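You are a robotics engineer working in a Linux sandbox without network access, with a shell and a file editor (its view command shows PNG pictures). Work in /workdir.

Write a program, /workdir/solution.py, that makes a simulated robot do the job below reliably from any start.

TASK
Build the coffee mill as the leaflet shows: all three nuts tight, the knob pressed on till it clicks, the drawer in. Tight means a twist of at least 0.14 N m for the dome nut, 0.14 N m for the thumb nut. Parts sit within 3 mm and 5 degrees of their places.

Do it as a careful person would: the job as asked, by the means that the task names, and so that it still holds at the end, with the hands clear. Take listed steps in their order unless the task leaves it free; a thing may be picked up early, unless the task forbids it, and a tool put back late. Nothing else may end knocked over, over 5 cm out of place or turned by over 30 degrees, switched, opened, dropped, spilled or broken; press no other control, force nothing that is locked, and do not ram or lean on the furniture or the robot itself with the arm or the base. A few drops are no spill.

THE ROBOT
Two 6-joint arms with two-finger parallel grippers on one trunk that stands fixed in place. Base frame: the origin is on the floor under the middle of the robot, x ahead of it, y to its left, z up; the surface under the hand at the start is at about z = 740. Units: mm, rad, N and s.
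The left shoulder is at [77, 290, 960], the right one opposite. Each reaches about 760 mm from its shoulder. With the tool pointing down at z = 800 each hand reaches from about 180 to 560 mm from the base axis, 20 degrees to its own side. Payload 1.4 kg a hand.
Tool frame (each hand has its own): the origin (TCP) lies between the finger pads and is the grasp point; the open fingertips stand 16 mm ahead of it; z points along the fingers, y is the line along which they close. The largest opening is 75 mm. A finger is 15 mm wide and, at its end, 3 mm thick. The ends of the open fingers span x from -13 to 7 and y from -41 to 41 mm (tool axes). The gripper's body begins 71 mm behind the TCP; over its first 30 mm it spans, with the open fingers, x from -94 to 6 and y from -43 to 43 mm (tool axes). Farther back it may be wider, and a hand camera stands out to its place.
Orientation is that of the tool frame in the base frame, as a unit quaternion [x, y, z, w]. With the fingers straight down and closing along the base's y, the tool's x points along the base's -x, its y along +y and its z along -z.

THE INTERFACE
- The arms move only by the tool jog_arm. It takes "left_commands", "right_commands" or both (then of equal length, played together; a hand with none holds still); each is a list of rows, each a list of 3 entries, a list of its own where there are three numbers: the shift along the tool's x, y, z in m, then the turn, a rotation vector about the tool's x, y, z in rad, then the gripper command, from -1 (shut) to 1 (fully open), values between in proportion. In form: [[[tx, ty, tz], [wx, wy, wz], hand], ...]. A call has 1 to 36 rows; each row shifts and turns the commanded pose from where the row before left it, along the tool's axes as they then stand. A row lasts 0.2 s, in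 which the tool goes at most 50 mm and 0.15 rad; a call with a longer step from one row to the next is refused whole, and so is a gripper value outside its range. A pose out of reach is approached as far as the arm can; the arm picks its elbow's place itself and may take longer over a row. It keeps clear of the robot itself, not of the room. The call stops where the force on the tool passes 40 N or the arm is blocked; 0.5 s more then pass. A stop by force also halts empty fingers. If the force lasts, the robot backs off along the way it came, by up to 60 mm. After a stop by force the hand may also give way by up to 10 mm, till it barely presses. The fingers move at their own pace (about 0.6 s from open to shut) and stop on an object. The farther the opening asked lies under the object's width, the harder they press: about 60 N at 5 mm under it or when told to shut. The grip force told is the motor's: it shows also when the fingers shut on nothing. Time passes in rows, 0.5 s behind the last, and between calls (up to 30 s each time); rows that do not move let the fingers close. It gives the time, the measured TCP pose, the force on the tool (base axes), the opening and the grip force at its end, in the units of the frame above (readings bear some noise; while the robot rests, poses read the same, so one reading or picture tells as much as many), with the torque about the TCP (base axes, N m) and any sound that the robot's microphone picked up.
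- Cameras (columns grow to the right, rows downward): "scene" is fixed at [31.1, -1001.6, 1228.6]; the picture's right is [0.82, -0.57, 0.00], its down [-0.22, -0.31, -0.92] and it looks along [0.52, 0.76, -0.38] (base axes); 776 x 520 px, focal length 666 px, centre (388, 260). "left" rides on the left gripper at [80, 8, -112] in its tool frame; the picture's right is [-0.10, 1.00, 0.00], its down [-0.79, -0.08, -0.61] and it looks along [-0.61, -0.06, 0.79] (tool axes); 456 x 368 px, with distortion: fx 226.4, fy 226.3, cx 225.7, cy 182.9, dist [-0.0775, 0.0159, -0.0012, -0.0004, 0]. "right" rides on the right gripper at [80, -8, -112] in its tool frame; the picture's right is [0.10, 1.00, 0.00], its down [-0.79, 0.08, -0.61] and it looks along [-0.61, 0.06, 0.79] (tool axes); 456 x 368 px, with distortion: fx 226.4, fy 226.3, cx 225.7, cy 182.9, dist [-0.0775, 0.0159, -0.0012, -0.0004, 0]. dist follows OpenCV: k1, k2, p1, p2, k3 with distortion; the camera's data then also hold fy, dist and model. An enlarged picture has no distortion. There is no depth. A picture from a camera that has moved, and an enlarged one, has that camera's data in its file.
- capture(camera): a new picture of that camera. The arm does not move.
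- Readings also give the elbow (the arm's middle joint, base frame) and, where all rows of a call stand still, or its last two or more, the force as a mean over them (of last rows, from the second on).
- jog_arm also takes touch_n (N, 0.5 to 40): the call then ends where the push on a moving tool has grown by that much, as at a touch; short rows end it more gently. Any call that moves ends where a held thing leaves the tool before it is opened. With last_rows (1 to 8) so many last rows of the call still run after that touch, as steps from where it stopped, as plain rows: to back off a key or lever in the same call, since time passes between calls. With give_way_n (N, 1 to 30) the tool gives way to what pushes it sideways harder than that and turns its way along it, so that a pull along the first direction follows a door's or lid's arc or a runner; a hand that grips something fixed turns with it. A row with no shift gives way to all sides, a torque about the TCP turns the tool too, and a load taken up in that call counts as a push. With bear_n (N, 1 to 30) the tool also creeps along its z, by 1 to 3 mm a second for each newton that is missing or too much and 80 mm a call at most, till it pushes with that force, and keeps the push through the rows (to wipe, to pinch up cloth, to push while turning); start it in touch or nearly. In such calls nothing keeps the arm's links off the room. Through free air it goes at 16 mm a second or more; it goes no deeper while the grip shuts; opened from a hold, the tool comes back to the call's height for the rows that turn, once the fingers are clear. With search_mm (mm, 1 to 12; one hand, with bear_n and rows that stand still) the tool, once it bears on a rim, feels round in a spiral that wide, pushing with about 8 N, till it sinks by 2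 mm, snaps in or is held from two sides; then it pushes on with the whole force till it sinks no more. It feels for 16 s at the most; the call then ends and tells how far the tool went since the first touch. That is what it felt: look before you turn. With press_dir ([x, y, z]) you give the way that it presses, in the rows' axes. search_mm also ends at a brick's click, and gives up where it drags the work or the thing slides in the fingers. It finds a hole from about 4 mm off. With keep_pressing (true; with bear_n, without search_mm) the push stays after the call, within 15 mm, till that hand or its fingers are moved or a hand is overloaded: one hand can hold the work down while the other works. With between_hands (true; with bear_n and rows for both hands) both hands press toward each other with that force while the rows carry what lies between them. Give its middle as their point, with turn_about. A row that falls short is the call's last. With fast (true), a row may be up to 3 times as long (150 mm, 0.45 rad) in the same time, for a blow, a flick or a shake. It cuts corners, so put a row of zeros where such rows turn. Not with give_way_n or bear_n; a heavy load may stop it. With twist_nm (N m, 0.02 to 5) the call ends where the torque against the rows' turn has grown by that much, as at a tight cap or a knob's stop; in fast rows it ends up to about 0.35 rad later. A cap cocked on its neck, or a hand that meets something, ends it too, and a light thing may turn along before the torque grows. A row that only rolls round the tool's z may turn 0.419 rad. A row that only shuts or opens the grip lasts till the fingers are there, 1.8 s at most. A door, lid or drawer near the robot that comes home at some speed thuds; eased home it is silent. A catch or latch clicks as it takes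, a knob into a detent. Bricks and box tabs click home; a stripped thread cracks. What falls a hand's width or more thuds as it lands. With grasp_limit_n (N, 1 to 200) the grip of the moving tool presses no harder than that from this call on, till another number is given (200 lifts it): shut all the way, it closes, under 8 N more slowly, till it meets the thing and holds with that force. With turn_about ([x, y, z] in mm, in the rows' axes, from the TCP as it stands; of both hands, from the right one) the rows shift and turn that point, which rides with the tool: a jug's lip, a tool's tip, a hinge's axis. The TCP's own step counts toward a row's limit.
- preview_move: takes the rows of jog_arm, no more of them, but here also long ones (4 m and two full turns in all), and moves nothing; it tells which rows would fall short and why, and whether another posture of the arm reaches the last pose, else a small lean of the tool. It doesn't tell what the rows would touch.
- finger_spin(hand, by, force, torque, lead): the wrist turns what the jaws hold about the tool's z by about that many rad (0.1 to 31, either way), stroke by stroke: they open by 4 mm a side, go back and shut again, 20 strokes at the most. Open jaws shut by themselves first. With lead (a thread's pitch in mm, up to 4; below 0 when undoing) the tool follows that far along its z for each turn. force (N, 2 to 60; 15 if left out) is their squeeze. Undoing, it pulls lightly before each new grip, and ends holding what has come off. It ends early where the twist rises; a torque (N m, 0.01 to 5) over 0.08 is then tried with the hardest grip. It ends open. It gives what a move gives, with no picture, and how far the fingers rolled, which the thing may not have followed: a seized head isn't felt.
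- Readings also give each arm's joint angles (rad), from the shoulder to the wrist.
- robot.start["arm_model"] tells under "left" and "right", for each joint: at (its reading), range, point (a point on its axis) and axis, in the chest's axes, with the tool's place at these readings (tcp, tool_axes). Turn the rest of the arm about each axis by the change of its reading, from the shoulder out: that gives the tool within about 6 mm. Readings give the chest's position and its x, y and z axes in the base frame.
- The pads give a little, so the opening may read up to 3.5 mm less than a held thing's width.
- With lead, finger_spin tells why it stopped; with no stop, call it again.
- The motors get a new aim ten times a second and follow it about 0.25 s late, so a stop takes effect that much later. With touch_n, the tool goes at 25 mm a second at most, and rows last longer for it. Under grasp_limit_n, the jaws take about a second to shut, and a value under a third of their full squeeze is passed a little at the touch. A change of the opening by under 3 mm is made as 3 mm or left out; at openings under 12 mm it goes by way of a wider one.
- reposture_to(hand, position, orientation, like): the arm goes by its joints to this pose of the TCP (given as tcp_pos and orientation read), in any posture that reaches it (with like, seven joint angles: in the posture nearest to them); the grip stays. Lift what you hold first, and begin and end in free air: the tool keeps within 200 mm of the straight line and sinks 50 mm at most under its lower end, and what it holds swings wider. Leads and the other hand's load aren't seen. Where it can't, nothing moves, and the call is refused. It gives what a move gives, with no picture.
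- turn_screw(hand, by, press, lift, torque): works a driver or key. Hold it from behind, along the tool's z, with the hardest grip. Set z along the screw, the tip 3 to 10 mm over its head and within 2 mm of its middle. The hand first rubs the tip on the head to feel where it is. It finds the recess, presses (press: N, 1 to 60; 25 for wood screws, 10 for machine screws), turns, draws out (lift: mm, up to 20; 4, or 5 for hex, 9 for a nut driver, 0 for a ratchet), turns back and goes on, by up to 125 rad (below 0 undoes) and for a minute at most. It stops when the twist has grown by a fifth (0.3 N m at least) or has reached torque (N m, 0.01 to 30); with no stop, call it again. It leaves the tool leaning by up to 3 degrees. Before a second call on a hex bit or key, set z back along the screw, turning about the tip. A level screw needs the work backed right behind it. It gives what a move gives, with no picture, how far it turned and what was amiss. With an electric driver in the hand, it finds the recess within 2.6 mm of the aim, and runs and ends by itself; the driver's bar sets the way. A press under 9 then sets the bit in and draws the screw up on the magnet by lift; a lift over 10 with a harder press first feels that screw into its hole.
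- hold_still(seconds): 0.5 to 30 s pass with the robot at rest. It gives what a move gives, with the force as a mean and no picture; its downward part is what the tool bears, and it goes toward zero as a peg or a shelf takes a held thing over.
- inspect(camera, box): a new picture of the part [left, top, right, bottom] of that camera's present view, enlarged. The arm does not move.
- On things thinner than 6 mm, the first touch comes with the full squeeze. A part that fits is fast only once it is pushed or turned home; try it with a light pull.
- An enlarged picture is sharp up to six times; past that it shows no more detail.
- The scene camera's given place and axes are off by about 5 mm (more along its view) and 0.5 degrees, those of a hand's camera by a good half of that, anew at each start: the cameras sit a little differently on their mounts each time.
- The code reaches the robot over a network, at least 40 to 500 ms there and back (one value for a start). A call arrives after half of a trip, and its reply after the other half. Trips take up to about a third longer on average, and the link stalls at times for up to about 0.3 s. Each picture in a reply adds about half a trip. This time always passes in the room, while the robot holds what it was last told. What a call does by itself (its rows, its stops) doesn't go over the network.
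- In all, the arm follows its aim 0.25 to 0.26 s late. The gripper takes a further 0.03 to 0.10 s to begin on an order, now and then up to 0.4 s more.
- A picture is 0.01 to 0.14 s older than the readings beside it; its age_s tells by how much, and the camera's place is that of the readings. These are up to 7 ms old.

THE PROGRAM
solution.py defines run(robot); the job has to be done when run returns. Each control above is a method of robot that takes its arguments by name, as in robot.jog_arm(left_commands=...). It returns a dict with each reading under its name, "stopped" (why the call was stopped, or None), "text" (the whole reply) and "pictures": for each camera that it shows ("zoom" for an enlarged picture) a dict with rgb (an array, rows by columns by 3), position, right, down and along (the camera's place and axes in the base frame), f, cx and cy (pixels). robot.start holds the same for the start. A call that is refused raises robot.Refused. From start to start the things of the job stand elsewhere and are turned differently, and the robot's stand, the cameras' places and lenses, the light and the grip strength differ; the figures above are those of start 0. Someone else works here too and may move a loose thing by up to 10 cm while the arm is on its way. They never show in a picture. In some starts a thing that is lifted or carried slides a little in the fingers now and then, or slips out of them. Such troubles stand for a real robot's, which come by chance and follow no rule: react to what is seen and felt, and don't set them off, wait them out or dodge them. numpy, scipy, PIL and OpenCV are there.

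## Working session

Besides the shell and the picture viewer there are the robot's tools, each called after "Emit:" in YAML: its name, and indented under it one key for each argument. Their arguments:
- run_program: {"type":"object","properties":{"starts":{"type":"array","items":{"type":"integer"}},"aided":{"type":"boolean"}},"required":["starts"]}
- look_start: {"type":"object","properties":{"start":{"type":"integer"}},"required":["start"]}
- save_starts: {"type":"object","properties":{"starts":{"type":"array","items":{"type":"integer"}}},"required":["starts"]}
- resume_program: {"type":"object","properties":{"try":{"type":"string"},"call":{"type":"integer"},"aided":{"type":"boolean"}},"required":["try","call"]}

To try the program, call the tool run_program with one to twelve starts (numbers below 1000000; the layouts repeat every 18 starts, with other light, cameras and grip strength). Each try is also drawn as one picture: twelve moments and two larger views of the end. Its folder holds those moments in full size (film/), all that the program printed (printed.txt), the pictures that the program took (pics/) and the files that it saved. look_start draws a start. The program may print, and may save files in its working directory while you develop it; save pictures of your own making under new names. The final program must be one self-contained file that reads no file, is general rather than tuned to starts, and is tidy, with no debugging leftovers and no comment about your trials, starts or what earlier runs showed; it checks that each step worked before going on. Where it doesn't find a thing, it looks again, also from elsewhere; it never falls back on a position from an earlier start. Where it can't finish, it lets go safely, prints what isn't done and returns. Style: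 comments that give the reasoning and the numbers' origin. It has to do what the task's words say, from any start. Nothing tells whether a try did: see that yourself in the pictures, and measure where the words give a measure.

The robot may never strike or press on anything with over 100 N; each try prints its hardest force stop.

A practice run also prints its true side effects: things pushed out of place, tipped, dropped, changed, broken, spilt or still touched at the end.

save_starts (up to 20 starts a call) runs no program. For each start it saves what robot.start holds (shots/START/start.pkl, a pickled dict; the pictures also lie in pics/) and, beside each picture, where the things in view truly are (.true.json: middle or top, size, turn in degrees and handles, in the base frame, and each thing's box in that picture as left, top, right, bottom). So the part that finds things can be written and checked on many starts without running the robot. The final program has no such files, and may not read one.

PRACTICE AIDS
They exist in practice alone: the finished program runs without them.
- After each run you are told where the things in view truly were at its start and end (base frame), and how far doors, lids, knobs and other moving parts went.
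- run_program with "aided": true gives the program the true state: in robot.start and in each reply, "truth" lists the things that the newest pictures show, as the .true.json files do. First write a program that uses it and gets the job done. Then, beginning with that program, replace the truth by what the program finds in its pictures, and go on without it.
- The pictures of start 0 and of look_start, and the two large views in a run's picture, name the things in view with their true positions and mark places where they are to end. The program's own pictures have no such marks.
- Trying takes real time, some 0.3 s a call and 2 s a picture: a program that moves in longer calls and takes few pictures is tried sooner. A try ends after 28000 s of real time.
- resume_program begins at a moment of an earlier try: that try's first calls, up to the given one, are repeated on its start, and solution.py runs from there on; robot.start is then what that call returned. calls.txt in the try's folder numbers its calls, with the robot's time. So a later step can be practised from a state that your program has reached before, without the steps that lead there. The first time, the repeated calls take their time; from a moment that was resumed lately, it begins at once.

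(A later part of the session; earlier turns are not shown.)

```bash
cd /workdir; cat src/40_eyes.py src/50_plan.py
```

```text
# ---------------------------------------------------------------------------------------------
# Looking
# ---------------------------------------------------------------------------------------------

class Eyes:
    """Takes pictures and puts them into the table's frame."""

    def __init__(self, robot):
        self.robot = robot
        self.map = TableMap()
        self.scene = View(robot.start["pictures"]["scene"])
        self.area = self.map.coarse[12:92:2, 16:-16:2].reshape(-1, 3)      # within the arms' reach
        self.mounted = set()        # the arms whose camera's place has been measured

    def enlarged(self, camera, wide, points, margin=0.0, most=6.0):
        """An enlarged picture round the points, from a camera that hasn't moved since wide."""
        pixels = wide.project(np.reshape(points, (-1, 3)))
        middle = (pixels.min(0) + pixels.max(0)) / 2
        size = np.ptp(pixels, axis=0) + 2 * margin * wide.scale_at(np.mean(points, 0))
        half = wide.size * np.clip((size / wide.size).max(), 1 / most, 1) / 2
        middle = np.clip(middle, half, wide.size - half)
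        box = [int(round(v)) for v in (*(middle - half), *(middle + half))]
        view = View(self.robot.inspect(camera=camera, box=box)["pictures"]["zoom"])
        view.T = wide.T @ inv(wide.given) @ view.given
        if wide.blind.any():
            grid = np.stack(np.meshgrid(*(np.arange(0, n + 3, 4) for n in view.size)), -1)
            covered = sample(wide.blind.astype(np.float32),
                             wide.project(view.eye + 100 * view.rays(grid)))
            view.blind = cv2.warpAffine(covered, np.array([[4.0, 0, 0], [0, 4.0, 0]]),
                                        tuple(map(int, view.size))) > 0.5
        return view

    def hidden_by(self, body):
        """The share of the table that the body hides from the scene camera."""
        return body.hides(np.eye(4), self.area, self.scene.eye).mean()

    def scene_tiles(self, bodies):
        """Enlarged pictures of all of the table that the scene camera sees past the bodies."""
        self.scene.blind[:] = False
        for body in bodies:
            self.scene.cover(body, np.eye(4))
        area = self.area[self.scene.shows(self.scene.project(self.area), 0)]
        pixels = self.scene.project(area)
        cell = np.floor(3 * (pixels - pixels.min(0)) / (np.ptp(pixels, axis=0) + 1)) @ [1, 3]
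        return [self.enlarged("scene", self.scene, area[cell == k], 25, 3.5)
                for k in range(9) if np.sum(cell == k) > 20]

    def capture(self, arm):
        view = View(self.robot.capture(camera=arm.side)["pictures"][arm.side])
        self.place(view, arm, arm.T)
        return view

    @staticmethod
    def place(view, arm, tool):
        view.T, view.blind[:] = tool @ arm.mount, False
        view.cover(gripper(round(arm.width)), tool)

    def look(self, arm):
        """A picture from the hand, which also refreshes the knowledge of the hand's true pose."""
        view = self.capture(arm)
        covariance = self.map.locate(view, 6)
        if covariance is None:
            covariance = self.map.locate(view, 25)
        view.located = covariance is not None
        if view.located:
            if arm.held is None:    # a load bends the arm, and that must not be learnt
                self.teach(arm, view, arm.q, arm.slack, covariance)
            arm.bias = arm.bias + change_between(arm.T, view.T @ inv(arm.mount))
        return view

    @staticmethod
    def teach(arm, view, q, slack, covariance):
        tool = view.T @ inv(arm.mount)
        carry = np.hstack([np.eye(6)[:, :3], lever(np.eye(3), view.eye, tool[:3, 3])])
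        arm.drift.learn(q, slack, change_between(arm.chain.forward(q), tool),
                        carry @ covariance @ carry.T)

    def find_mount(self, arm):
        """Measure where the camera sits on the hand, by where it sees the open fingers."""
        wide = self.capture(arm)
        wide.T, wide.blind[:] = arm.mount, False
        view = self.enlarged(arm.side, wide, [[0, 45, 10], [0, -45, 10]], 10)
        T, borne = fit(fingertips(arm.width), np.eye(4), [view], 3 * np.eye(6)[:, :3], 9)
        if borne > 0.75:
            arm.mount = inv(T) @ arm.mount
            self.mounted.add(arm)

    def calibrate(self, tiles, shots):
        """Find the true poses of the scene camera and of the shots (arm, view, angles, slack).

        Every two pictures must agree on the table's grain. That leaves the shift, turn and scale
        of the whole open, and these follow from the arms' readings."""
        for arm, view, q, slack in shots:
            self.place(view, arm, nudged(arm.chain.forward(q), arm.drift.error(q, slack)))
        views = [self.scene] + [view for _, view, _, _ in shots]
        mounts = [np.eye(4)] + [arm.mount for arm, *_ in shots]
        guesses = [view.T @ inv(mount) for view, mount in zip(views, mounts)]
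        doubts = [np.diag(np.square([6.0] * 3 + [0.009] * 3))]     # of the scene camera, as told
        for arm, group in groupby(shots, lambda shot: shot[0]):
            _, _, qs, slacks = zip(*group)
            doubts.append(arm.drift.covariance(
                np.array(qs), [arm.drift.features(*state)[1] for state in zip(qs, slacks)]))
        prior = np.linalg.inv(block_diag(*doubts))
        errors = np.zeros((len(views), 6))

        def camera(k, change=0):
            return nudged(guesses[k], errors[k] + change) @ mounts[k]

        for search in (60, 8):
            grains = [self.map.blend(tiles)] + [self.map.grain_of(view)[0] for view in views[1:]]
            pairs = []
            for i, j in combinations(range(len(views)), 2):
                in_j, in_i = self.map.match(grains[j], grains[i], search)
                if len(in_i) >= 8:
                    pairs.append((i, j, views[i].project(in_i), views[j].project(in_j)))
            for tolerance in np.geomspace(search, search / 14, 5):
                H, pull = prior.copy(), prior @ errors.ravel()
                for i, j, in_i, in_j in pairs:
                    miss, J = slopes(lambda d: views[j].project(
                        views[i].on_level(in_i, T=camera(i, d[:6])), camera(j, d[6:])) - in_j,
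                        np.tile(POSE_STEPS, 2))
                    index = np.r_[6 * i:6 * i + 6, 6 * j:6 * j + 6]
                    square, side = normal_equations(miss, J, tolerance)
                    H[np.ix_(index, index)] += square
                    pull[index] += side
                errors -= np.linalg.solve(H, pull).reshape(-1, 6)
            for k, view in enumerate(views):
                view.T = camera(k)
            for tile in tiles:
                tile.T = self.scene.T @ inv(self.scene.given) @ tile.given
        self.map.survey(tiles + views[1:])
        for arm, view, q, slack in shots:
            covariance = self.map.locate(view, 4)
            if covariance is not None:
                self.teach(arm, view, q, slack, covariance)


# ---------------------------------------------------------------------------------------------
# Things, grasps, and room to move
# ---------------------------------------------------------------------------------------------

class Thing:
    seat = None                     # its pose on the box, once it lies on that
    home = False                    # whether it was seen to sit as it should

    def __init__(self, name, T=None):
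        self.name, self.T = name, T
        self.mistakes = []          # where it was thought to be, but a closer look didn't show it

    @property
    def shape(self):
        return SHAPES[self.name]

    @property
    def middle(self):
        return apply(self.T, self.shape.middle)


LYING = {"spindle": np.radians(95), "knob": np.radians(76)}     # these come to rest on their sides
ALIKE = {"box": 1, "hopper": 2, "crank": 1, "drawer": 1}        # turns that look the same; else round
WEIGHT = {"box": 7.5, "hopper": 2.5, "ring burr": 1.4, "spindle": 0.9, "lid": 1.0, "drawer": 0.8,
          "crank": 0.6, "setting ring": 0.45, "thumb nut": 0.3, "dome nut": 0.35}   # N, as the arm feels them


@lru_cache(maxsize=None)
def resting(name):
    """A part's pose at rest on the plane z = 0, with its middle over the origin."""
    shape, R = SHAPES[name], rot(EX * LYING.get(name, 0.0))
    lowest = (shape.corners @ R.T)[:, 2].min() if name in LYING else 0.0
    return pose([*-(R @ shape.middle)[:2], -lowest], R)


def turns(count):
    return np.array([pose(R=rot(EZ * 2 * np.pi * k / count)) for k in range(count)])


def beside(lane, points):
    """How far points lie outside of what the box sweeps on its way through the poses."""
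    local = (points[..., :2] - lane[:, None, :2, 3]) @ lane[:, :2, :2]
    return norm(np.maximum(np.abs(local) - 74, 0)).min(0)


def crowding(lane, points, margin):
    """How far the box on its way comes into a margin round the points, unless it starts that near."""
    return max((np.minimum(margin, beside(lane[:1], points) - 1) - beside(lane, points)).max(), 0)


def lane_to(start, detour, site):
    """Poses for the box: by a detour to the site, and there a turn."""
    corners = [start[:3, 3], start[:3, 3] + detour, site[:3, 3]]
    turn = wrap(yaw_of(site) - yaw_of(start))
    lane = [upright(*place[:2], TABLE, yaw_of(start)) for a, b in zip(corners, corners[1:])
            for place in np.linspace(a, b, int(norm(b - a) / 12), endpoint=False)]
    return np.array(lane + [site @ pose(R=rot(-EZ * left)) for left in np.linspace(turn, 0, int(abs(turn) / 0.1) + 1)[:-1]]
                    + [site])


class Grasp:
    """A hold on a resting part, round the vertical through a point of the part.

    The fingers reach down to the height low, and lean towards the heading (in degrees)."""

    def __init__(self, name, point, low, towards, lean, width, spare=9.0, cost=0.0, fitted=False):
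        rest, towards, lean = np.eye(4) if fitted else resting(name), np.radians(towards), np.radians(lean)
        R = hand_axes(towards, lean)
        # This point of the pads has the most pad round it; the finger's corner lies deeper.
        pad = np.array([2 * np.sin(lean), 0, TIP - 3])
        deeper = (6 - abs(pad[0])) * abs(np.sin(lean)) + 3 * np.cos(lean)
        self.T = inv(rest) @ pose([*apply(rest, point)[:2], low + deeper] - R @ pad, R)
        self.name, self.width, self.cost = name, width, cost
        self.opening = min(round(width + 2 * spare), Arm.OPEN)


def round_grasps(name, low, width, leans=(0, 15, 30, 40, 47), spare=9.0):
    return [Grasp(name, (0, 0, 0), low, 0, lean, width, spare, abs(lean) / 30) for lean in leans]


AXIS = (0, 0, 0)
GRASPS = {
    # One finger in the hole and one outside: the box is too wide for the jaws.
    "box": [Grasp("box", 46.5 * heading(np.radians(side)), TOP - 9, side + way, lean, 53.7,
                  cost=lean / 45)
            for side in (0, 90, 180, 270) for way in (90, -90) for lean in (0, 15, 30, 40, 48)],
    # Slanting towards the lower end, so that the hand slants from above once the part is upright.
    "spindle": [Grasp("spindle", (0, 0, 98), 1.5, towards, lean, 9.8, cost=abs(lean - 42) / 30)
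                for towards, leans in ((90, (0, 20, 35, 45)), (-90, (0, 20, 35, 45))) for lean in leans],
    "knob": [Grasp("knob", (0, 0, 28), 7, towards, lean, 30, cost=abs(lean - 42) / 30)
             for towards, leans in ((-90, (0, 20, 35, 45)), (90, (0, 20, 35, 45))) for lean in leans],
    "ring burr": round_grasps("ring burr", 26.5, 39.2, (-15, 0, 20, 35, 45, 53)),
    "hopper": [Grasp("hopper", AXIS, 49, towards, lean, 20.2, cost=lean / 45)
               for towards in range(0, 180, 30) for lean in (0, 15, 30, 45, 55, 62)],
    "thumb nut": round_grasps("thumb nut", 3, 21.5, spare=7),
    "lid": round_grasps("lid", 5, 31),
    "sleeve": round_grasps("sleeve", 2, 17.8),
    "setting ring": round_grasps("setting ring", 1.5, 34),
    "dome nut": round_grasps("dome nut", 2, 21.5, spare=7),
    "crank": [Grasp("crank", (30, 0, 0), 1.2, towards, lean, 12, cost=lean / 45)
              for towards in (0, 180) for lean in (0, 15, 30, 45)],
    # By one of the walls; the front one is taken beside its knob.
    "drawer": [Grasp("drawer", (x, y, 0), 23, towards + way, lean, width, 7, cost=lean / 45)
               for x, y, towards, width in [(24, -2.2, 0, 11.6), (-24, -2.2, 0, 11.6), (47.6, 45, 90, 4),
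                                            (-47.6, 45, 90, 4), (0, DEPTH - 1.8, 0, 4)]
               for way in (0, 180) for lean in (0, 15, 30, 45)],
}


# For what lies too far out for those, and only to bring it nearer. The spindle is taken askew,
# and swings into line as the fingers close.
ROUGH = {
    "spindle": [Grasp("spindle", (0, 0, z), low, towards + askew, lean, width, 13, 3 + abs(askew) / 20)
                for z, low, width in ((11, 9, 27), (45, 4, 10), (112, 1.5, 10)) for towards in (90, -90)
                for askew in range(-45, 46, 15) for lean in (40, 47, 50)],
    "crank": [Grasp("crank", (*PIN, 0), 11, towards, lean, 5.8, cost=3)
              for towards in range(0, 360, 30) for lean in (30, 40, 50)],
    "knob": [Grasp("knob", (0, 0, 28), 7, towards + askew, 45, 30, 12, 3 + abs(askew) / 20)
             for towards in (90, -90) for askew in range(-75, 91, 15)],
}


class Bench:
    """What stands on the table, and where the hands can go between it."""

    ROOMY = 10.0                    # mm; more room than this makes nothing safer

    def __init__(self, arms):
        self.arms = arms
        self.things = []

    def named(self, name):
        return [thing for thing in self.things if thing.name == name]

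    def room(self, shape, T, but=()):
        return min([shape.gap(T, thing.shape, thing.T) for thing in self.things if thing not in but]
                   + [TRUNK.gap(np.eye(4), shape, T)])

    def solids(self, but=(), looking=None, whole=True):
        """The things and the hands, but for the one that is looking, as (shape, pose)."""
        return ([(thing.shape, thing.T) for thing in self.things if thing not in but]
                + [(gripper(round(arm.width), whole), arm.T) for arm in self.arms if arm is not looking])

    def headroom(self, arm, tools):
        """The least room round a hand and its load at each pose, also over the table."""
        others = self.solids([arm.held], arm)
        for tool in tools:
            bodies = [(gripper(round(arm.opening), True), tool)]
            if arm.held:
                bodies.append((arm.held.shape, tool @ arm.hold))
            yield min(min(apply(T, shape.knots)[:, 2].min() - TABLE, TRUNK.gap(np.eye(4), shape, T),
                          *(shape.gap(T, *other) for other in others)) for shape, T in bodies)

    def route(self, arm, goal):
        """Joint stations to the goal. Raising the shoulder lifts the hand over what is in the way."""
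        ends = [arm.true_pose(q) for q in (arm.q, goal)]
        rooms = list(self.headroom(arm, ends))

        def fine(q):        # only near its ends may the way be as narrow as they are
            tool = arm.true_pose(q)
            need = [room - 2 + max(norm((tool - end)[:3, 3]) - 25, 0) / 6 for room, end in zip(rooms, ends)]
            return next(self.headroom(arm, [tool])) >= min(15 + 2 * arm.load, *need)

        for lifts in sorted(product((0, 0.06, 0.14, 0.25, 0.45, 0.75), repeat=2), key=sum):
            stations = [arm.q - np.eye(6)[1] * lifts[0], goal - np.eye(6)[1] * lifts[1], goal]
            if all(map(fine, arm.sweep_to(stations, 0.6))):
                return stations
        return None

    def holds(self, arm, thing, places, grasps, approach):
        """For each grasp that works on the thing at one of the places: its cost and that place.

        The hand has to reach the part there, and also after the shift approach."""
        tools = places[None] @ np.array([grasp.T for grasp in grasps])[:, None]
        before = tools + (pose(approach) - np.eye(4))
        margins = np.minimum(*(arm.chain.margin(arm.chain.solve(T)) for T in (tools, before)))
        # The readings are off by a few degrees, so the joints need that much to spare.
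        costs = np.where(margins > 0.07, 0.1 / np.clip(margins, 0.07, 0.35), np.inf)
        costs += 0.1 * np.abs(np.nan_to_num(arm.chain.solve(tools)[..., 5]))
        if places[..., 2, 3].min(initial=np.inf) > TABLE + 40:      # on the mill, the other hand wants to watch
            away = unit((tools[..., :3, 3] - arm.chain.base * [1, -1, 1]) * [1, 1, 0])
            costs += 5 * np.maximum(np.sum(tools[..., :3, 2] * away, -1) - 0.3, 0)
        found = {}
        for grasp, row, poses in zip(grasps, costs, tools):
            hand = gripper(grasp.opening, True)
            best = (np.inf, None)
            for k in np.argsort(row):
                if row[k] >= best[0]:
                    break
                corners = apply(poses[k], hand.knots)[:, 2] - TABLE
                if corners.min() < -1 or corners[hand.knots[:, 2] < -40].min() < 6:
                    continue
                room = min(self.room(hand, shifted(poses[k], part * approach), [thing])
                           for part in (0, 0.3))
                if room > 1.5 and arm.reaches(poses[k]) and arm.reaches(shifted(poses[k], approach)):
                    cost = row[k] + max(self.ROOMY / room - 1, 0) / 2
                    best = min(best, (cost, places[k]), key=lambda entry: entry[0])
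            if best[1] is not None:
                found[grasp] = best
        return found
```

```bash
cd /workdir; cat src/55_find.py src/68_seats.py src/70_job.py
```

```text
# ---------------------------------------------------------------------------------------------
# Finding the parts
# ---------------------------------------------------------------------------------------------

PAINTS = ["red", "brown", "wood", "brass", "black", "steel"]
LOOKS = {paint: np.eye(6, dtype=np.float32)[k] for k, paint in enumerate(PAINTS)}
LOOKS["steel"] = np.float32([0, 0, 0, 0, 0.8, 1])
LOOKS["dark"] = np.float32([0, 0, 0, 0, 1, 0.7])
LOOKS["black"] = np.float32([0, 0, 0, 0, 1, 0.3])
LOOKS["any"] = np.ones(6, np.float32)
CUTS = {"box": (6, 84), "drawer": (4, 32), "hopper": (5, 40), "ring burr": (4, 30), "lid": (1,),
        "crank": (4,), "setting ring": (4,), "knob": (13,), "spindle": (8,)}
MISTAKEN = {"spindle": 2, "crank": 2, "drawer": 4, "knob": 6}       # turns that the votes can't tell apart
# Largest and plainest first, since each one found explains away its pixels.
INVENTORY = ["box", "drawer", "hopper", "lid", "stand", "crank", "ring burr", "knob", "thumb nut",
             "thumb nut", "spindle", "sleeve", "setting ring", "dome nut"]


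def leeway(name, T, solids=()):
    """How a part on the table may be off. The long spindle may rest with its tip on another."""
    middle = apply(T, SHAPES[name].middle)
    ways = [np.eye(6)[:, :2] * 6, lever([EZ], middle, T[:3, 3]) * (0.3 if name == "knob" else 0.08)]
    if name == "spindle" and any(SHAPES[name].gap(T, *solid) < 3 for solid in solids):
        ways.append(lever([unit(np.cross(EZ, T[:3, 2]))], apply(T, (0, 0, 7)), T[:3, 3]) * 0.06)
    return np.hstack(ways)


def seek(name, T, views, blockers=()):
    """The best agreement and its pose, of those on a grid round T; near ones are preferred.

    The spindle's sides mirror the table, and only at a fine grain outdo the edge of its shadow."""
    shape, middle = SHAPES[name], apply(T, SHAPES[name].middle)
    grain = 0.8 if name == "spindle" else np.clip(shape.radius / 35, 1.2, 3)
    count, step = 11 if name == "spindle" else 8, 1.7 * grain
    grid = np.insert(np.mgrid[-count:count + 1, -count:count + 1].reshape(2, -1).T, 2, 0, 1)
    turnings = np.arange(-(count // 2), count // 2 + 1) if name in ALIKE or name in LYING else np.zeros(1)
    scores = agreement(shape, T, views, blockers, turnings * step / shape.radius, grid * step, grain)
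    far = (norm(grid) ** 2 + turnings[:, None] ** 2) / count ** 2
    row, column = np.unravel_index((scores - 0.1 * far).argmax(), scores.shape)
    turn = rot(EZ * turnings[row] * step / shape.radius)
    return scores[row, column], pose(middle + grid[column] * step, turn) @ shifted(T, -middle)


def faced(T, views):
    """The box's pose turned by quarters, so that its front and studs are where the views show them.

    A front that would be in view but isn't there counts against a turn, so a hidden one is found too."""
    def front(T):
        squarely = [unit(apply(T, SHAPES["front"].middle) - view.eye) @ T[:3, 1] for view in views]
        scores = [agreement(SHAPES["front"], T, [view]).item() for view in views]
        return sum(max(weight, 0) * (score - 0.25) for weight, score in zip(squarely, scores) if score)

    T = max(T @ turns(4)[:2], key=lambda T: agreement(SHAPES["studs"], T, views))
    return max(T @ turns(2), key=front)


class Finder:
    """Finds parts on the table in pictures of known pose.

    A place inside a part shows that part's paint in every picture. So all pictures vote on the
    paint at each place, a part's cross-section is matched to the votes, and the best few places
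    are put to the test by fitting the part's edges."""

    CELL = 2 * TableMap.CELL

    def __init__(self, table, views):
        self.table, self.views, self.solids = table, views, []
        self.grid = table.points(np.moveaxis(np.mgrid[:table.SHAPE[0]:2, :table.SHAPE[1]:2], 0, -1) + 0.5)
        self.on_table = table.inside(self.grid) > -5
        self.paints, self.worths = zip(*map(self.paints_in, views))

    def paints_in(self, view):
        """The share of each paint (0 to 255) where the picture falls on the table, and its worth."""
        image, worth = self.table.lay(view)
        light = np.log(image + 1)
        small, worth = light[::4, ::4], worth[::2, ::2] * (worth[::2, ::2] > 0.2)
        bare = (worth[::2, ::2] > 0) & self.on_table[::2, ::2] & (np.ptp(small, axis=-1) < 0.4)
        plain = np.median(small[bare], 0) if bare.any() else np.zeros(3, np.float32)
        bare &= np.ptp(small - plain, axis=-1) < 0.12
        # The table's own colour round each place stands for the light and the camera's cast.
        for tolerance, sigma in ((0.5, 8), (0.25, 4), (0.15, 3)):
            weight = (bare & (np.abs(small - plain).max(-1) < tolerance)).astype(np.float32)[..., None]
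            plain = ((cv2.GaussianBlur(small * weight, (0, 0), sigma) + 0.01 * plain)
                     / (cv2.GaussianBlur(weight, (0, 0), sigma)[..., None] + 0.01))
        light -= cv2.resize(plain, light.shape[1::-1])
        # In linear light, gloss adds alike to all three colours and so leaves this hue alone.
        # It was measured as 0 for the red, 0.22 for the brown, 0.44 for wood and 0.58 for brass.
        red, green, blue = cv2.split(np.exp(2.2 * light))
        hue = (green - blue) / np.maximum(red - blue, 1e-3)
        coloured = (red - blue > 0.3 * red) & (red > 0.06) & (hue < 0.75)
        grey = light[..., 1]
        # Steel is as grey as the table, but glints and has sharp contrasts, which shadows lack.
        sharp = cv2.morphologyEx(grey, cv2.MORPH_GRADIENT, np.ones((3, 3), np.uint8)) > 0.24
        paint = np.where(coloured, np.digitize(hue, [0.1, 0.33, 0.51]),
                         np.where(grey < -0.65, 4, np.where(sharp | (grey > 0.17), 5, 6)))
        shares = [cv2.resize(np.uint8(255) * (paint == k), worth.shape[::-1], interpolation=cv2.INTER_AREA)
                  for k in range(len(PAINTS))]
        return np.array(shares), np.minimum(worth, 1.2)

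    def explain(self, shape, T):
        """Leave a known solid's paint and edges out from now on."""
        self.solids.append((shape, T))
        for view, worth in zip(self.views, self.worths):
            view.cover(shape, T, round(min(1 + 1.5 * view.scale_at(apply(T, shape.middle)), 6)))
            pixels = self.table.spread(view.project(self.table.coarse))[::2, ::2]
            worth[~view.shows(pixels, 0)] = 0

    def index(self, points):
        """Column and row in the grid."""
        return ((points - self.grid[0, 0]) / self.CELL)[..., 1::-1]

    def votes(self, height, paints):
        """For each of the paints, the share of the pictures that show it so high over each place."""
        total, weight = 0, 0.5      # one poor picture alone doesn't carry the vote
        for view, shares, worth in zip(self.views, self.paints, self.worths):
            scale = (view.eye[2] - TABLE) / (view.eye[2] - TABLE - height)
            if scale > 0:
                stretch = np.c_[scale * np.eye(2), (1 - scale) * self.index(view.eye)]
                layers = np.array([cv2.warpAffine(layer, stretch, worth.shape[::-1], flags=cv2.WARP_INVERSE_MAP + 1)
                                   for layer in (worth, *(worth * np.tensordot(
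                                       LOOKS[paint], shares, 1) / 255 for paint in paints))])
                total, weight = total + layers[1:], weight + layers[0]
        return total / weight

    def candidates(self, name, count):
        """The poses at which the part's cross-section best matches the votes."""
        shape, rest = SHAPES[name], resting(name)
        heights, paints = CUTS.get(name, (6,)), sorted(set(shape.paints))
        votes = [self.votes(height, ["any"] + paints) for height in heights]
        half = int((shape.radius + 40) / self.CELL)
        flat = np.moveaxis(np.mgrid[-half:half + 1, -half:half + 1], 0, -1) * self.CELL
        best, yaws = np.full(self.on_table.shape, -9.0), np.zeros(self.on_table.shape)
        for turn in turns(36 if name in ALIKE or name in LYING else 1):
            score = 0
            for height, (other, *own) in zip(heights, votes):
                depths = np.maximum.reduceat(shape.heights(turn @ rest, np.insert(flat, 2, height, -1)),
                                             shape.firsts, -1)
                depth, painted = depths.min(-1), np.array(shape.paints)[depths.argmin(-1)]
                inside, near, far = (weight / weight.sum() for weight in (
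                    np.clip(0.5 - depth / self.CELL, 0, 1), abs(depth - 8) < 4, abs(depth - 30) < 10))
                # Just outside there is other paint, and farther out mostly bare table.
                score = score - min(0.7, 18 / shape.radius) * cv2.filter2D(other, -1, far)
                for paint, vote in zip(paints, own):
                    share = inside * (painted == paint)
                    if share.any():
                        score = score + cv2.filter2D(vote, -1, share - share.sum() * near)
            yaws[score / len(heights) > best] = yaw_of(turn)
            best = np.maximum(best, score / len(heights))
        best[~self.on_table] = -9
        for solid, T in self.solids:
            near = norm(self.grid - apply(T, solid.middle)) < solid.radius + 20
            best[near] = np.where(solid.distance(T, self.grid[near] + 8 * EZ) < 5, -9, best[near])
        peaks = np.argwhere(best == cv2.dilate(best, np.ones((9, 9), np.uint8)))
        peaks = sorted(map(tuple, peaks), key=lambda peak: -best[peak])[:count]
        return [(best[peak], upright(*self.grid[peak], yaws[peak]) @ rest) for peak in peaks]

    def best_views(self, shape, T, count):
        """The views that show most of a shape, and only one of them from each place."""
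        points = apply(T, shape.knots[::len(shape.knots) // 20 + 1])
        worths = [np.mean(view.shows(view.project(points), 5)) ** 2 * min(view.scale_at(points.mean(0)), 1.3)
                  for view in self.views]
        best = {tuple(view.eye.round()): (worth, view) for worth, view in sorted(zip(worths, self.views), key=first)}
        return [view for worth, view in sorted(best.values(), key=first)[-count:] if worth > 0.05]

    def test(self, name, T):
        """Seek a part's edges round about the pose T; gives how well they agree, and the pose."""
        shape, middle = SHAPES[name], apply(T, SHAPES[name].middle)
        views = self.best_views(shape, T, 9 if name == "box" else 5)
        starts = [seek(name, pose(middle) @ turn @ shifted(T, -middle), views)
                  for turn in turns(MISTAKEN.get(name, 1))]
        results = [(0.0, T)]
        for _, T in sorted(starts, key=first)[-2:]:
            T = fit(shape, T, views, leeway(name, T, self.solids), 4)[0]
            if name == "box":
                T = fit(shape, faced(T, views), views, leeway(name, T), 3)[0]
            if all(shape.gap(T, *solid) > -5 for solid in self.solids):
                results.append((agreement(shape, T, views).item(), T))
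        return max(results, key=first)

    def find(self, thing):
        """The likeliest poses of a thing with their scores, the best first.

        Where it was last seen is tried first; where it was sought in vain counts for less."""
        def places():
            if thing.T is not None:
                yield 0.45, upright(*thing.middle[:2], TABLE, yaw_of(thing.T)) @ resting(thing.name)
            yield from self.candidates(thing.name, 6)

        results = []
        for vote, T in places():
            score, T = self.test(thing.name, T)
            wrong = sum(norm(apply(T, thing.shape.middle) - place) < 15 for place in thing.mistakes)
            if score > 0.1 or vote > 0.25:
                results.append((score + min(vote, 4 * score) - 0.2 * wrong, T))
            if score > 0.45 and vote > 0.4 and not wrong:
                break
        return sorted(results, key=first, reverse=True)


# ---------------------------------------------------------------------------------------------
# The finished mill: heights over the table
# ---------------------------------------------------------------------------------------------

SEATS = {"spindle": 50.5, "ring burr": 67.2, "hopper": TOP, "thumb nut": 96.0, "lid": 133.2,
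         "sleeve": 151.2, "setting ring": 163.3, "crank": 171.3, "dome nut": 179.3, "knob": 179.3}
SPINDLE_TOP = 185.0
STUD_TOP = 104.0
SHOULDERS = 16.0                    # under its tip the spindle steps out twice within so many mm
BOSS = 32.5                         # where the hopper's bore begins, over its foot
LID_BORE = 2.5                      # and the lid's


def seats_of(name, count=24, yaw=0.0):
    return pose(SEATS[name] * EZ, rot(EZ * yaw)) @ turns(count)


PITCH = 1.0                         # mm a turn, of all three threads
LOOSE = 36                          # an opening that clears a nut by 7 mm a side
TIGHT = 0.36                        # N m: twice what is asked, as the reading is good to 0.05 or so
PIN_LENGTH = 16.0

STEADY = [Grasp("crank", (*PIN, 0), 11, 180 + aside, lean, 5.8, 13, abs(aside - 15) / 90 + (75 - lean) / 12, True)
          for aside in range(-45, 76, 15) for lean in (55, 65, 70, 75)]
# At this lean the wrist stands straight over the fingertips, so pressing doesn't bend it.
PRESS = Grasp("knob", AXIS, 22, 0, 10, 30, fitted=True)


# ---------------------------------------------------------------------------------------------
# The job
# ---------------------------------------------------------------------------------------------

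class Job(Hands):
    """The leaflet's steps. The left hand builds; the right one passes things, watches and holds."""

    clicked = False                 # whether the knob was heard to snap on

    def part(self, name):
        """The loose part of that name; the one that is fitted, if none is loose."""
        things = [thing for thing in self.stock if thing.name == name]
        thing = min(things, key=lambda thing: (thing.seat is not None, thing.T is None))
        if thing.T is None:
            raise Trouble(f"the {name} was not found")
        return thing

    # Step 1. The box stands too far out for a hand to turn the nuts, so it is drawn nearer.

    def sites(self):
        """Near enough to spin the nuts from straight above, with both studs equally far away, and
        within the right hand's reach as well. Each comes with its cost."""
        for reach, bearing in product(range(310, 411, 10), np.radians(range(-50, 11, 3))):
            site = upright(*(self.left.chain.base + reach * heading(bearing))[:2], TABLE, bearing - 3 * np.pi / 4)
            if self.eyes.map.inside(apply(site, block(74, 74, [0]))).min() > 0:
                yield max(reach - 365, 0) / 8 + abs(reach - 350) / 20 + abs(site[1, 3] - 135) / 20, site

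    def plan_lane(self, sites):
        """Choose the box's way, round the stand; gives the loose things that lie in it."""
        box, options = self.part("box"), []
        outlines = {thing: thinned(apply(thing.T, thing.shape.wire) * [1, 1, 0], 8)
                    for thing in self.bench.things if thing is not box}
        for (cost, site), detour in product(sites, [(0, 0, 0), (-70, 0, 0), (-130, 0, 0), (-70, -40, 0)]):
            lane = lane_to(box.T, detour, site)
            crowd = [thing for thing, points in outlines.items() if thing.name != "stand" and (
                crowding(lane, points, 12) or beside(lane[-1:], points).min() < 0.7 * self.ELBOW_ROOM)]
            for stand in self.bench.named("stand"):     # it is screwed down; the drawer must pass it too
                cost += crowding(np.array([*lane, site @ pose(-150 * EY)]), outlines[stand], 20) ** 2 / 20
            options.append((cost + len(crowd) + norm(detour) / 200, lane, crowd))
        if not options:
            raise Trouble("there is no room for the mill within reach")
        _, self.lane, crowd = min(options, key=first)
        return crowd

    def longest_haul(self):
        """The arm and grasp that take the box farthest along its lane, and the poses on the way."""
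        hauls = [(1, None, None, None)]
        for (arm, grasp), (cost, _) in self.picks(self.part("box")).items():
            tools = self.lane @ grasp.T
            fine = [arm.chain.margin(q) > 0.1 and TRUNK.gap(np.eye(4), gripper(grasp.opening, True), tool) > 15
                    for q, tool in zip(arm.chain.solve(tools), tools)]
            count = np.argmin(fine + [False])
            hauls.append((count - min(3 * cost, count / 2), arm, grasp, self.lane[:count]))
        _, arm, grasp, way = max(hauls, key=first)
        if arm is None:
            raise Trouble("no grasp was found for the box")
        return arm, grasp, way

    def haul(self, box, arm, grasp, way):
        """Slide the box along; bearing part of its weight eases the pull on the soft wrist."""
        if self.take(arm, box, grasp):
            arm.bear(0.4 * WEIGHT["box"])
            path = [arm.angles(T @ inv(arm.hold), 0.0) for T in way]
            stopped = arm.follow(arm.sweep_to(path, 0.3), free=False)
            self.note("hauled", arm, way[-1] @ inv(arm.hold), stopped)
            arm.play([arm.q], False)        # take the strain out before the fingers open
            self.release(arm)
            self.rise(arm, 70)
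            box.T = upright(*box.T[:2, 3], TABLE, yaw_of(box.T))
            self.find_again(box, [self.eyes.look(arm)])

    def set_box(self):
        box = self.part("box")
        crowd = self.plan_lane(list(self.sites()))
        site = self.lane[-1]
        self.note("site", site, [thing.name for thing in crowd])
        for _ in range(16):
            # What is easiest to take goes first, and makes room for the rest.
            if not any(map(self.move_aside, sorted(crowd, key=lambda thing: -beside(self.lane[:1], thing.middle[None])))):
                if any(crowding(self.lane, apply(thing.T, thing.shape.knots), 2) for thing in crowd):
                    raise Trouble("no room could be made for the box")
                if norm((site - box.T)[:3, 3]) < 15 and abs(wrap(yaw_of(site) - yaw_of(box.T))) < 0.1:
                    self.lane = box.T[None]
                    return
                self.haul(box, *self.longest_haul())
            crowd = self.plan_lane([(0, site)])
        raise Trouble("the box could not be brought within reach")
```

```bash
cd /workdir; cat src/60_hands.py
```

```text
# ---------------------------------------------------------------------------------------------
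# Handling things
# ---------------------------------------------------------------------------------------------

PARK = np.array([-1.3, 0.1, 1.6, 1.4, 1.57, 0])     # an arm swung out to its side
SURVEY = np.array([(-0.8, 0.05, 1.7, 1.45, 1.57, 0.2), (-0.6, 0.65, 1.1, 1.25, 1.45, 0.6),
                   (0, 0.75, 0.95, 1.25, 1.7, -0.5), (0.45, 0.7, 1.0, 1.25, 1.57, 0.2),
                   (0.9, 0.25, 1.6, 1.4, 1.4, 0.4), (0.3, 0.0, 1.75, 1.45, 1.7, -0.6),
                   (0, 0.3, 1.5, 1.35, 1.85, -1.65), (0, -0.15, 1.8, 1.3, 1.4, 0.05),
                   (0.1, 0.4, 1.4, 1.35, 1.57, 1.4)])
STANDING = np.diag([6, 6, 0, 0, 0, 0.08])[:, [0, 1, 5]]     # how a thing on the table may be off


class Hands:
    """Both arms, with the eyes that guide them."""

    HOVER = 40 * EZ                 # over a grasp, where the hand stops to look
    SWEEP = 135.0                   # mm round the TCP that a turning hand needs, and some to spare
    ELBOW_ROOM = 50.0               # mm beside the box, for the hand to take a thing there

    def __init__(self, robot):
        self.robot = robot
        self.lane = None                # the box's way to where the mill is built
        self.surveys = 0
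        self.stock = [Thing(name) for name in INVENTORY]
        self.left, self.right = self.arms = [Arm(robot, side) for side in ("left", "right")]
        self.eyes = Eyes(robot)
        self.bench = Bench(self.arms)

    def survey(self):
        """Pictures of the whole table. The first survey also maps it, and calibrates by the map."""
        eyes, shots = self.eyes, []
        new = eyes.map.edges is None
        elsewhere = np.sin(2.4 * self.surveys) * np.array([0.2, 0, 0, 0, 0, 0.2])
        self.surveys += 1
        for arm in sorted(self.arms, key=lambda arm: -norm(arm.chain.base - eyes.scene.eye)):
            self.park(self.other(arm))
            arm.opening = Arm.OPEN
            stations = [q for q in SURVEY + elsewhere if min(self.bench.headroom(arm, [arm.true_pose(q)])) > 30]
            for q in stations:
                arm.bias = np.zeros(6)
                self.travel(arm, q)
                if new and arm not in eyes.mounted:
                    eyes.find_mount(arm)
                shots.append((arm, eyes.capture(arm) if new else eyes.look(arm), arm.q, arm.slack))
        # The arm nearer to the scene camera came last, and now gets out of its sight.
        self.travel(arm, min([PARK, *stations], key=lambda q: eyes.hidden_by(arm.body(q))))
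        tiles = eyes.scene_tiles([TRUNK] + [arm.body(arm.q) for arm in self.arms])
        if new:
            eyes.calibrate(tiles, shots)
        return tiles + [view for _, view, _, _ in shots]

    def take_stock(self):
        """Find all that lies on the table. What is fitted stays on the box, and the stand is screwed down."""
        finder, box, doubtful = Finder(self.eyes.map, self.survey()), self.stock[0], {}
        before, fitted = box.T, [thing for thing in self.stock if thing.seat is not None]
        for thing in [box] + fitted + [thing for thing in self.stock[1:] if thing not in fitted]:
            if thing in fitted:
                thing.T = box.T @ thing.seat
            elif thing.name != "stand" or thing.T is None:
                guesses = finder.find(thing)
                score, T = guesses[0] if guesses else (0, None)
                thing.T = T if score > 0.6 else None        # true parts score 0.5 to 1.5, false ones up to 0.6
                if score < 0.75:
                    doubtful[thing] = [T for _, T in guesses[:4]]
            if thing is box and fitted:
                box.T = before if box.T is None else max(box.T @ turns(4), key=lambda T: T[:, 0] @ before[:, 0])
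            if thing.T is not None:
                finder.explain(thing.shape, thing.T)
        self.bench.things = [thing for thing in self.stock if thing.T is not None]
        for thing, guesses in doubtful.items():
            if thing is not box:
                thing.T = self.look_closer(thing, guesses)
                self.bench.things = [thing for thing in self.stock if thing.T is not None]
        self.note("stock", *[x for thing in self.stock for x in (thing.name, thing.T)])

    def look_closer(self, thing, guesses):
        """The one of the poses that a picture from nearby bears out best, or None."""
        results = [(0.2, None)]
        for T in guesses:
            point = apply(T, thing.shape.middle)
            idle = max(self.arms, key=lambda arm: norm(arm.chain.base - point))
            self.park(idle)
            arm = self.bench.room(thing.shape, T, [thing]) > -5 and self.watch(idle, point, [thing], (40, 55))
            if arm:
                view = self.close_up(arm, self.eyes.look(arm), apply(T, thing.shape.knots))
                results.append(seek(thing.name, T, [view], self.bench.solids([thing], whole=False)))
                self.note("closer", thing, *results[-1], view)
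                if results[-1][0] > 0.3:
                    break
        return max(results, key=first)[1]

    def other(self, arm):
        return self.right if arm is self.left else self.left

    # Moving

    def travel(self, arm, q):
        """Through free air; slowly with a part, so that it doesn't roll far if it slips."""
        for _ in range(2):
            stations = self.bench.route(arm, q)
            if stations is None:
                self.rise(arm, 45)
                stations = self.bench.route(arm, q)
            if stations is None:
                raise Trouble(f"the {arm.side} hand finds no free way")
            stopped = arm.follow(arm.sweep_to(stations, 0.35 if arm.held else 1), surely=True)
            self.carry(arm)
            if stopped != "out of reach":
                break
        if stopped:
            raise Trouble(f"the {arm.side} arm was stopped on its way ({stopped})")

    def go(self, arm, T):
        if self.other(arm).held is None:
            self.park(self.other(arm))
        arm.bias = np.zeros(6)
        self.travel(arm, arm.angles(T))

    def park(self, arm):
        if abs(arm.q[0] - PARK[0]) > 0.1:
            arm.bias = np.zeros(6)
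            self.travel(arm, PARK)

    def slide(self, arm, T, speed=60, **options):
        stopped = arm.follow(arm.line_to(T, speed), **options)
        self.carry(arm)
        return stopped

    def rise(self, arm, height):
        """Straight up as far as the arm gets, and on from there with the shoulder alone."""
        start = arm.T
        part = next((part for part in (1, 0.7, 0.4) if arm.reaches(shifted(start, part * height * EZ))), 0)
        if part:
            self.slide(arm, shifted(start, part * height * EZ), free=arm.held is None)
        if part < 1:
            rest = (1 - part) * height / arm.levers(arm.q, (0, 0, 0))[2, 1]
            arm.follow(arm.sweep_to([arm.q + np.eye(6)[1] * rest], 0.4))
            self.carry(arm)

    def carry(self, arm):
        thing = arm.held
        if thing:
            thing.T = arm.T @ arm.hold
            if arm.width < 0.3 * arm.gripped:
                arm.held, arm.load = None, 0.0
                raise Trouble(f"the {thing.name} has slipped out of the fingers")

    def grip(self, arm, opening, **options):
        arm.opening = opening
        arm.play([arm.command] * 3, False, **options)
        arm.gripped = arm.width

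    # Seeing

    def close_up(self, arm, wide, points):
        return self.eyes.enlarged(arm.side, wide, points, 8)

    def refit(self, thing, views, freedom, reach, part_of=None, starts=None):
        """Correct a thing's pose by the views; gives the share of its outline that they bear out."""
        blockers = [(shape, T) for shape, T in self.bench.solids([thing, part_of], whole=False)
                    if shape.distance(T, thing.middle) < 200]
        T, borne = max((fit(thing.shape, start, views, freedom, reach, blockers)
                        for start in starts or [thing.T]), key=lambda result: result[1])
        self.note("refit", thing, T, borne, views, blockers)
        if borne > 0.3:
            thing.T = T
        return borne

    def find_again(self, thing, views):
        """Seek a thing on the table within a few centimetres of where it should be."""
        blockers = [solid for solid in self.bench.solids([thing], whole=False)
                    if solid[0].distance(solid[1], thing.middle) < 200]
        thing.T = seek(thing.name, thing.T, views, blockers)[1]
        if self.refit(thing, views, leeway(thing.name, thing.T, blockers), 4) < 0.2:
            thing.mistakes.append(thing.middle)
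            thing.seat = thing.seat if thing.home else None
            raise Trouble(f"the {thing.name} is not where it should be")

    def note(self, *what):
        pass

    def in_hand(self, arm):
        """How a held thing may be off: the pads centre it, but it may slide and pivot between them."""
        axes = arm.T[:3, :3]
        return np.hstack([np.vstack([axes * [2, 0.4, 2], np.zeros((3, 3))]),
                          lever(axes.T, apply(arm.T, (0, 0, 11)), arm.held.T[:3, 3]) * [0.01, 0.03, 0.01]])

    def watch(self, arm, point, but, slopes=(20, 30, 40)):
        """Bring the other hand's camera to where it sees the point across the first one's view."""
        other = self.other(arm)
        other.opening = Arm.OPEN
        home = np.arctan2(*(other.chain.base - point)[1::-1])
        first = unit((apply(arm.T, arm.mount[:3, 3]) - point)[:2])
        probes = point + block(9, 9, (-6, 10))
        solids, options = self.bench.solids(but, other), []
        for swing, slope, distance in product(np.radians(range(-60, 61, 20)), np.radians(slopes),
                                              (270, 330, 390)):
            way = heading(home + swing)
            eye = point + distance * (way * np.cos(slope) + EZ * np.sin(slope))
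            # So leaned, the camera looks straight at the point and has much table below it.
            R = hand_axes(home + swing + np.pi, np.radians(53) - slope)
            tool = pose(eye - R @ other.mount[:3, 3], R)
            aside = norm((apply(tool, gripper(Arm.OPEN).knots) - point)[:, :2]).min()
            if other.chain.margin(other.chain.solve(tool)) > 0.15 and aside > self.SWEEP:
                hidden = np.any([shape.hides(T, probes, eye) for shape, T in solids], 0).mean()
                options.append((2 * hidden + (way[:2] @ first) ** 2 + abs(swing) / 4 + slope / 2
                                + distance / 600, tool))
        for _, tool in sorted(options, key=lambda option: option[0]):
            if min(self.bench.headroom(other, [tool])) > 25:
                other.bias = np.zeros(6)
                self.travel(other, other.angles(tool))
                return other
        return None

    # Picking up and putting down

    def options(self, thing, places, approach, arms, grasps):
        return {(arm, grasp): (cost + grasp.cost / 2, place) for arm in arms if grasps
                for grasp, (cost, place) in self.bench.holds(arm, thing, places, grasps, approach).items()}

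    def picks(self, thing):
        places = thing.T @ turns(ALIKE.get(thing.name, 24))
        return (self.options(thing, places, self.HOVER, self.arms, GRASPS[thing.name])
                or self.options(thing, places, self.HOVER, self.arms, ROUGH.get(thing.name, [])))

    @staticmethod
    def best(picks, drops):
        """The cheapest grasp that serves at both ends: cost, arm, grasp, and the two places."""
        return min(((picks[key][0] + drops[key][0], *key, picks[key][1], drops[key][1])
                    for key in picks if key in drops), key=lambda way: way[0], default=None)

    def spots(self, thing):
        """Free places on the table for a thing, the handiest for the left arm first."""
        grid = self.eyes.map.coarse[::4, ::4].reshape(-1, 3)
        size = norm(apply(resting(thing.name), thing.shape.knots)[:, :2]).max()
        reach = norm((grid - self.left.chain.base)[:, :2])
        cost = np.abs(reach - 380) + 0.15 * norm(grid - thing.middle)
        rim = self.eyes.map.inside(grid) - 0.6 * size
        cost += np.where(rim < 25, np.inf, np.maximum(70 - rim, 0))
        for other in self.bench.things:
            if other is not thing:
                room = other.shape.distance(other.T, grid + [0, 0, 8]) - size
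                cost += np.where(room < 10, np.inf, 2 * np.maximum(45 - room, 0))
        cost[beside(self.lane, grid) < size + 25] = np.inf
        cost[beside(self.lane[-1:], grid) < size + self.ELBOW_ROOM] = np.inf
        return grid[[k for k in np.argsort(cost) if cost[k] < np.inf]]

    def relay(self, thing, picks, drops):
        """A way to set a thing down where it can be taken in one of the grasps that drops needs."""
        alike = turns(ALIKE.get(thing.name, 24))
        plain = thing.name not in ALIKE and thing.name not in LYING
        spots = self.spots(thing)[:120]

        def choice(offers, places):
            found = {}
            for arm in self.arms:
                grasps = sorted((g for a, g in offers if a is arm), key=lambda g: offers[arm, g][0])
                if grasps:
                    found |= self.options(thing, places, self.HOVER, [arm], grasps[:8])
            return found

        ways = []
        for spot in spots if picks else []:
            for turn in turns(1 if plain else 12):
                places = pose(spot) @ turn @ resting(thing.name) @ alike
                first = self.best(picks, choice(picks, places))
                second = first and self.best(choice(drops, places), drops)
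                if second and self.bench.room(thing.shape, places[0], [thing]) > 8:
                    ways.append((first[0] + second[0], *first[1:]))
            if len(ways) >= (3 if plain else 8):
                break
        return min(ways, key=lambda way: way[0], default=None)

    def fetch(self, thing, goals, approach, arms, grasps=None):
        """Take a thing so that one of the arms can bring it to one of the goals; gives both."""
        grasps = grasps or GRASPS[thing.name]
        for _ in range(6):
            drops = self.options(thing, goals, approach, arms, grasps)
            picks = self.picks(thing)
            way = self.best(picks, drops)
            direct = way is not None
            way = way or self.relay(thing, picks, drops)
            self.note("plan", thing, len(picks), len(drops), direct, way)
            if way is None:
                raise Trouble(f"no grasp was found for the {thing.name}")
            _, arm, grasp, thing.T, goal = way
            if self.pick(arm, thing, grasp):
                if direct:
                    return arm, goal
                self.put_down(arm, goal)
        raise Trouble(f"the {thing.name} could not be picked up")

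    def move_aside(self, thing):
        """Gives whether there was a way to do it."""
        picks = self.picks(thing)
        way = self.relay(thing, picks, {(self.left, g): (g.cost, None) for g in GRASPS[thing.name]})
        self.note("plan", thing, len(picks), 0, False, way)
        if way is not None:
            _, arm, grasp, thing.T, goal = way
            if self.pick(arm, thing, grasp):
                self.put_down(arm, goal)
        return way is not None

    def take(self, arm, thing, grasp, hover=HOVER):
        """Close the fingers on a thing; gives whether they hold it as meant."""
        arm.opening, arm.grasp = grasp.opening, grasp
        self.go(arm, shifted(thing.T @ grasp.T, hover))
        self.find_again(thing, [self.close_up(arm, self.eyes.look(arm), apply(thing.T, thing.shape.knots))])
        tool = thing.T @ grasp.T
        self.slide(arm, shifted(tool, 14 * EZ))
        arm.settle(shifted(tool, 14 * EZ), 3)
        self.slide(arm, tool, 25)
        arm.settle(tool, 1.3, (0, 0, TIP))
        self.grip(arm, 0)
        self.note("shut", arm, tool)
        rough = grasp in ROUGH.get(thing.name, [])
        if abs(arm.width + 1.8 - grasp.width) > (6.5 if rough or thing.name == "box" else 3) or arm.width < 0.5:
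            self.grip(arm, grasp.opening)
            self.rise(arm, self.HOVER[2])
            return False
        # The fingers have pushed it to their middle, and perhaps turned it.
        across, pads = arm.T[:3, 1], apply(arm.T, (0, 0, TIP - 3))
        thing.T = shifted(thing.T, across * (across @ (arm.T - tool)[:3, 3]))
        if thing.name == "spindle":
            askew = np.arcsin(across @ thing.T[:3, 2]) * np.sign(np.cross(across, thing.T[:3, 2])[2])
            thing.T = pose(pads, rot(EZ * askew)) @ shifted(thing.T, -pads)
        arm.held, arm.hold = thing, inv(arm.T) @ thing.T
        arm.load_point = apply(arm.hold, thing.shape.middle)
        return True

    def pick(self, arm, thing, grasp):
        if not self.take(arm, thing, grasp):
            return False
        above, thing.seat = shifted(arm.T, self.HOVER), None
        arm.bear(WEIGHT.get(thing.name, 0.1))
        self.slide(arm, above, free=False)
        self.note("lifted", arm, above)
        arm.settle(above, 7, turn=0.06, tries=3)
        self.lift_off(arm)
        return True

    def lift_off(self, arm):
        """Raise a held thing straight up, if it is on the mill."""
        thing, box = arm.held, self.stock[0]
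        if beside(box.T[None], thing.middle[None]) < 25:
            top = max(apply(other.T, other.shape.knots)[:, 2].max() for other in self.bench.things
                      if other is box or other.seat is not None)
            for _ in range(4):
                rest = top + 5 - apply(thing.T, thing.shape.knots)[:, 2].min()
                if rest < 0:
                    return
                self.rise(arm, min(rest + 10, 60))
            raise Trouble(f"the {thing.name} does not come off the mill")

    def check_hold(self, arm, views):
        self.carry(arm)
        borne = self.refit(arm.held, views, self.in_hand(arm), 3)
        arm.hold = inv(arm.T) @ arm.held.T
        return borne

    def put_down(self, arm, goal):
        thing = arm.held
        # However it has turned in the fingers, the hand keeps the heading that was planned for it.
        askew = rotvec((goal @ arm.grasp.T @ arm.hold @ inv(goal))[:3, :3])[2]
        middle = apply(goal, thing.shape.middle)
        goal = pose(middle, rot(EZ * askew)) @ shifted(goal, -middle)
        self.go(arm, shifted(goal @ inv(arm.hold), self.HOVER))
        self.eyes.look(arm)
        tool = goal @ inv(arm.hold)
        self.slide(arm, shifted(tool, 8 * EZ), free=False)
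        arm.settle(shifted(tool, 8 * EZ), 3)
        self.slide(arm, shifted(tool, -1 * EZ), 20, free=False)
        self.note("down", arm, tool)
        self.release(arm)
        thing.T = shifted(goal, (thing.T - goal)[:3, 3] * [1, 1, 0])
        self.rise(arm, self.HOVER[2])
        self.find_again(thing, [self.eyes.look(arm)])

    def release(self, arm):
        arm.bear(0)
        self.carry(arm)
        self.grip(arm, arm.grasp.opening)
        arm.held = None

    def lay_down(self, arm):
        thing = arm.held
        self.lift_off(arm)
        for spot in self.spots(thing)[:120]:
            places = [T for T in pose(spot) @ turns(12) @ resting(thing.name)
                      if self.bench.room(thing.shape, T, [thing]) > 8]
            for _, goal in self.options(thing, np.reshape(places, (-1, 4, 4)), self.HOVER, [arm], [arm.grasp]).values():
                return self.put_down(arm, goal)
        raise Trouble(f"there is no room to lay the {thing.name} down")

    def let_go(self, arm):
        """Empty a hand and draw it back. What is fitted stays, and the rest goes onto the table."""
        if arm.held and arm.held.seat is None and arm.held.name != "box":
            return self.lay_down(arm)
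        arm.held, arm.load, arm.opening = None, 0.0, max(arm.opening, min(arm.width + 14, Arm.OPEN))
        arm.play([arm.q] * 4, False)
        if min(self.bench.headroom(arm, [arm.T])) < 20:
            if arm.T[2, 2] > -0.65:     # a hand that reaches in from the side goes back the same way
                self.slide(arm, shifted(arm.T, -45 * arm.T[:3, 2]))
            self.rise(arm, 45)
```

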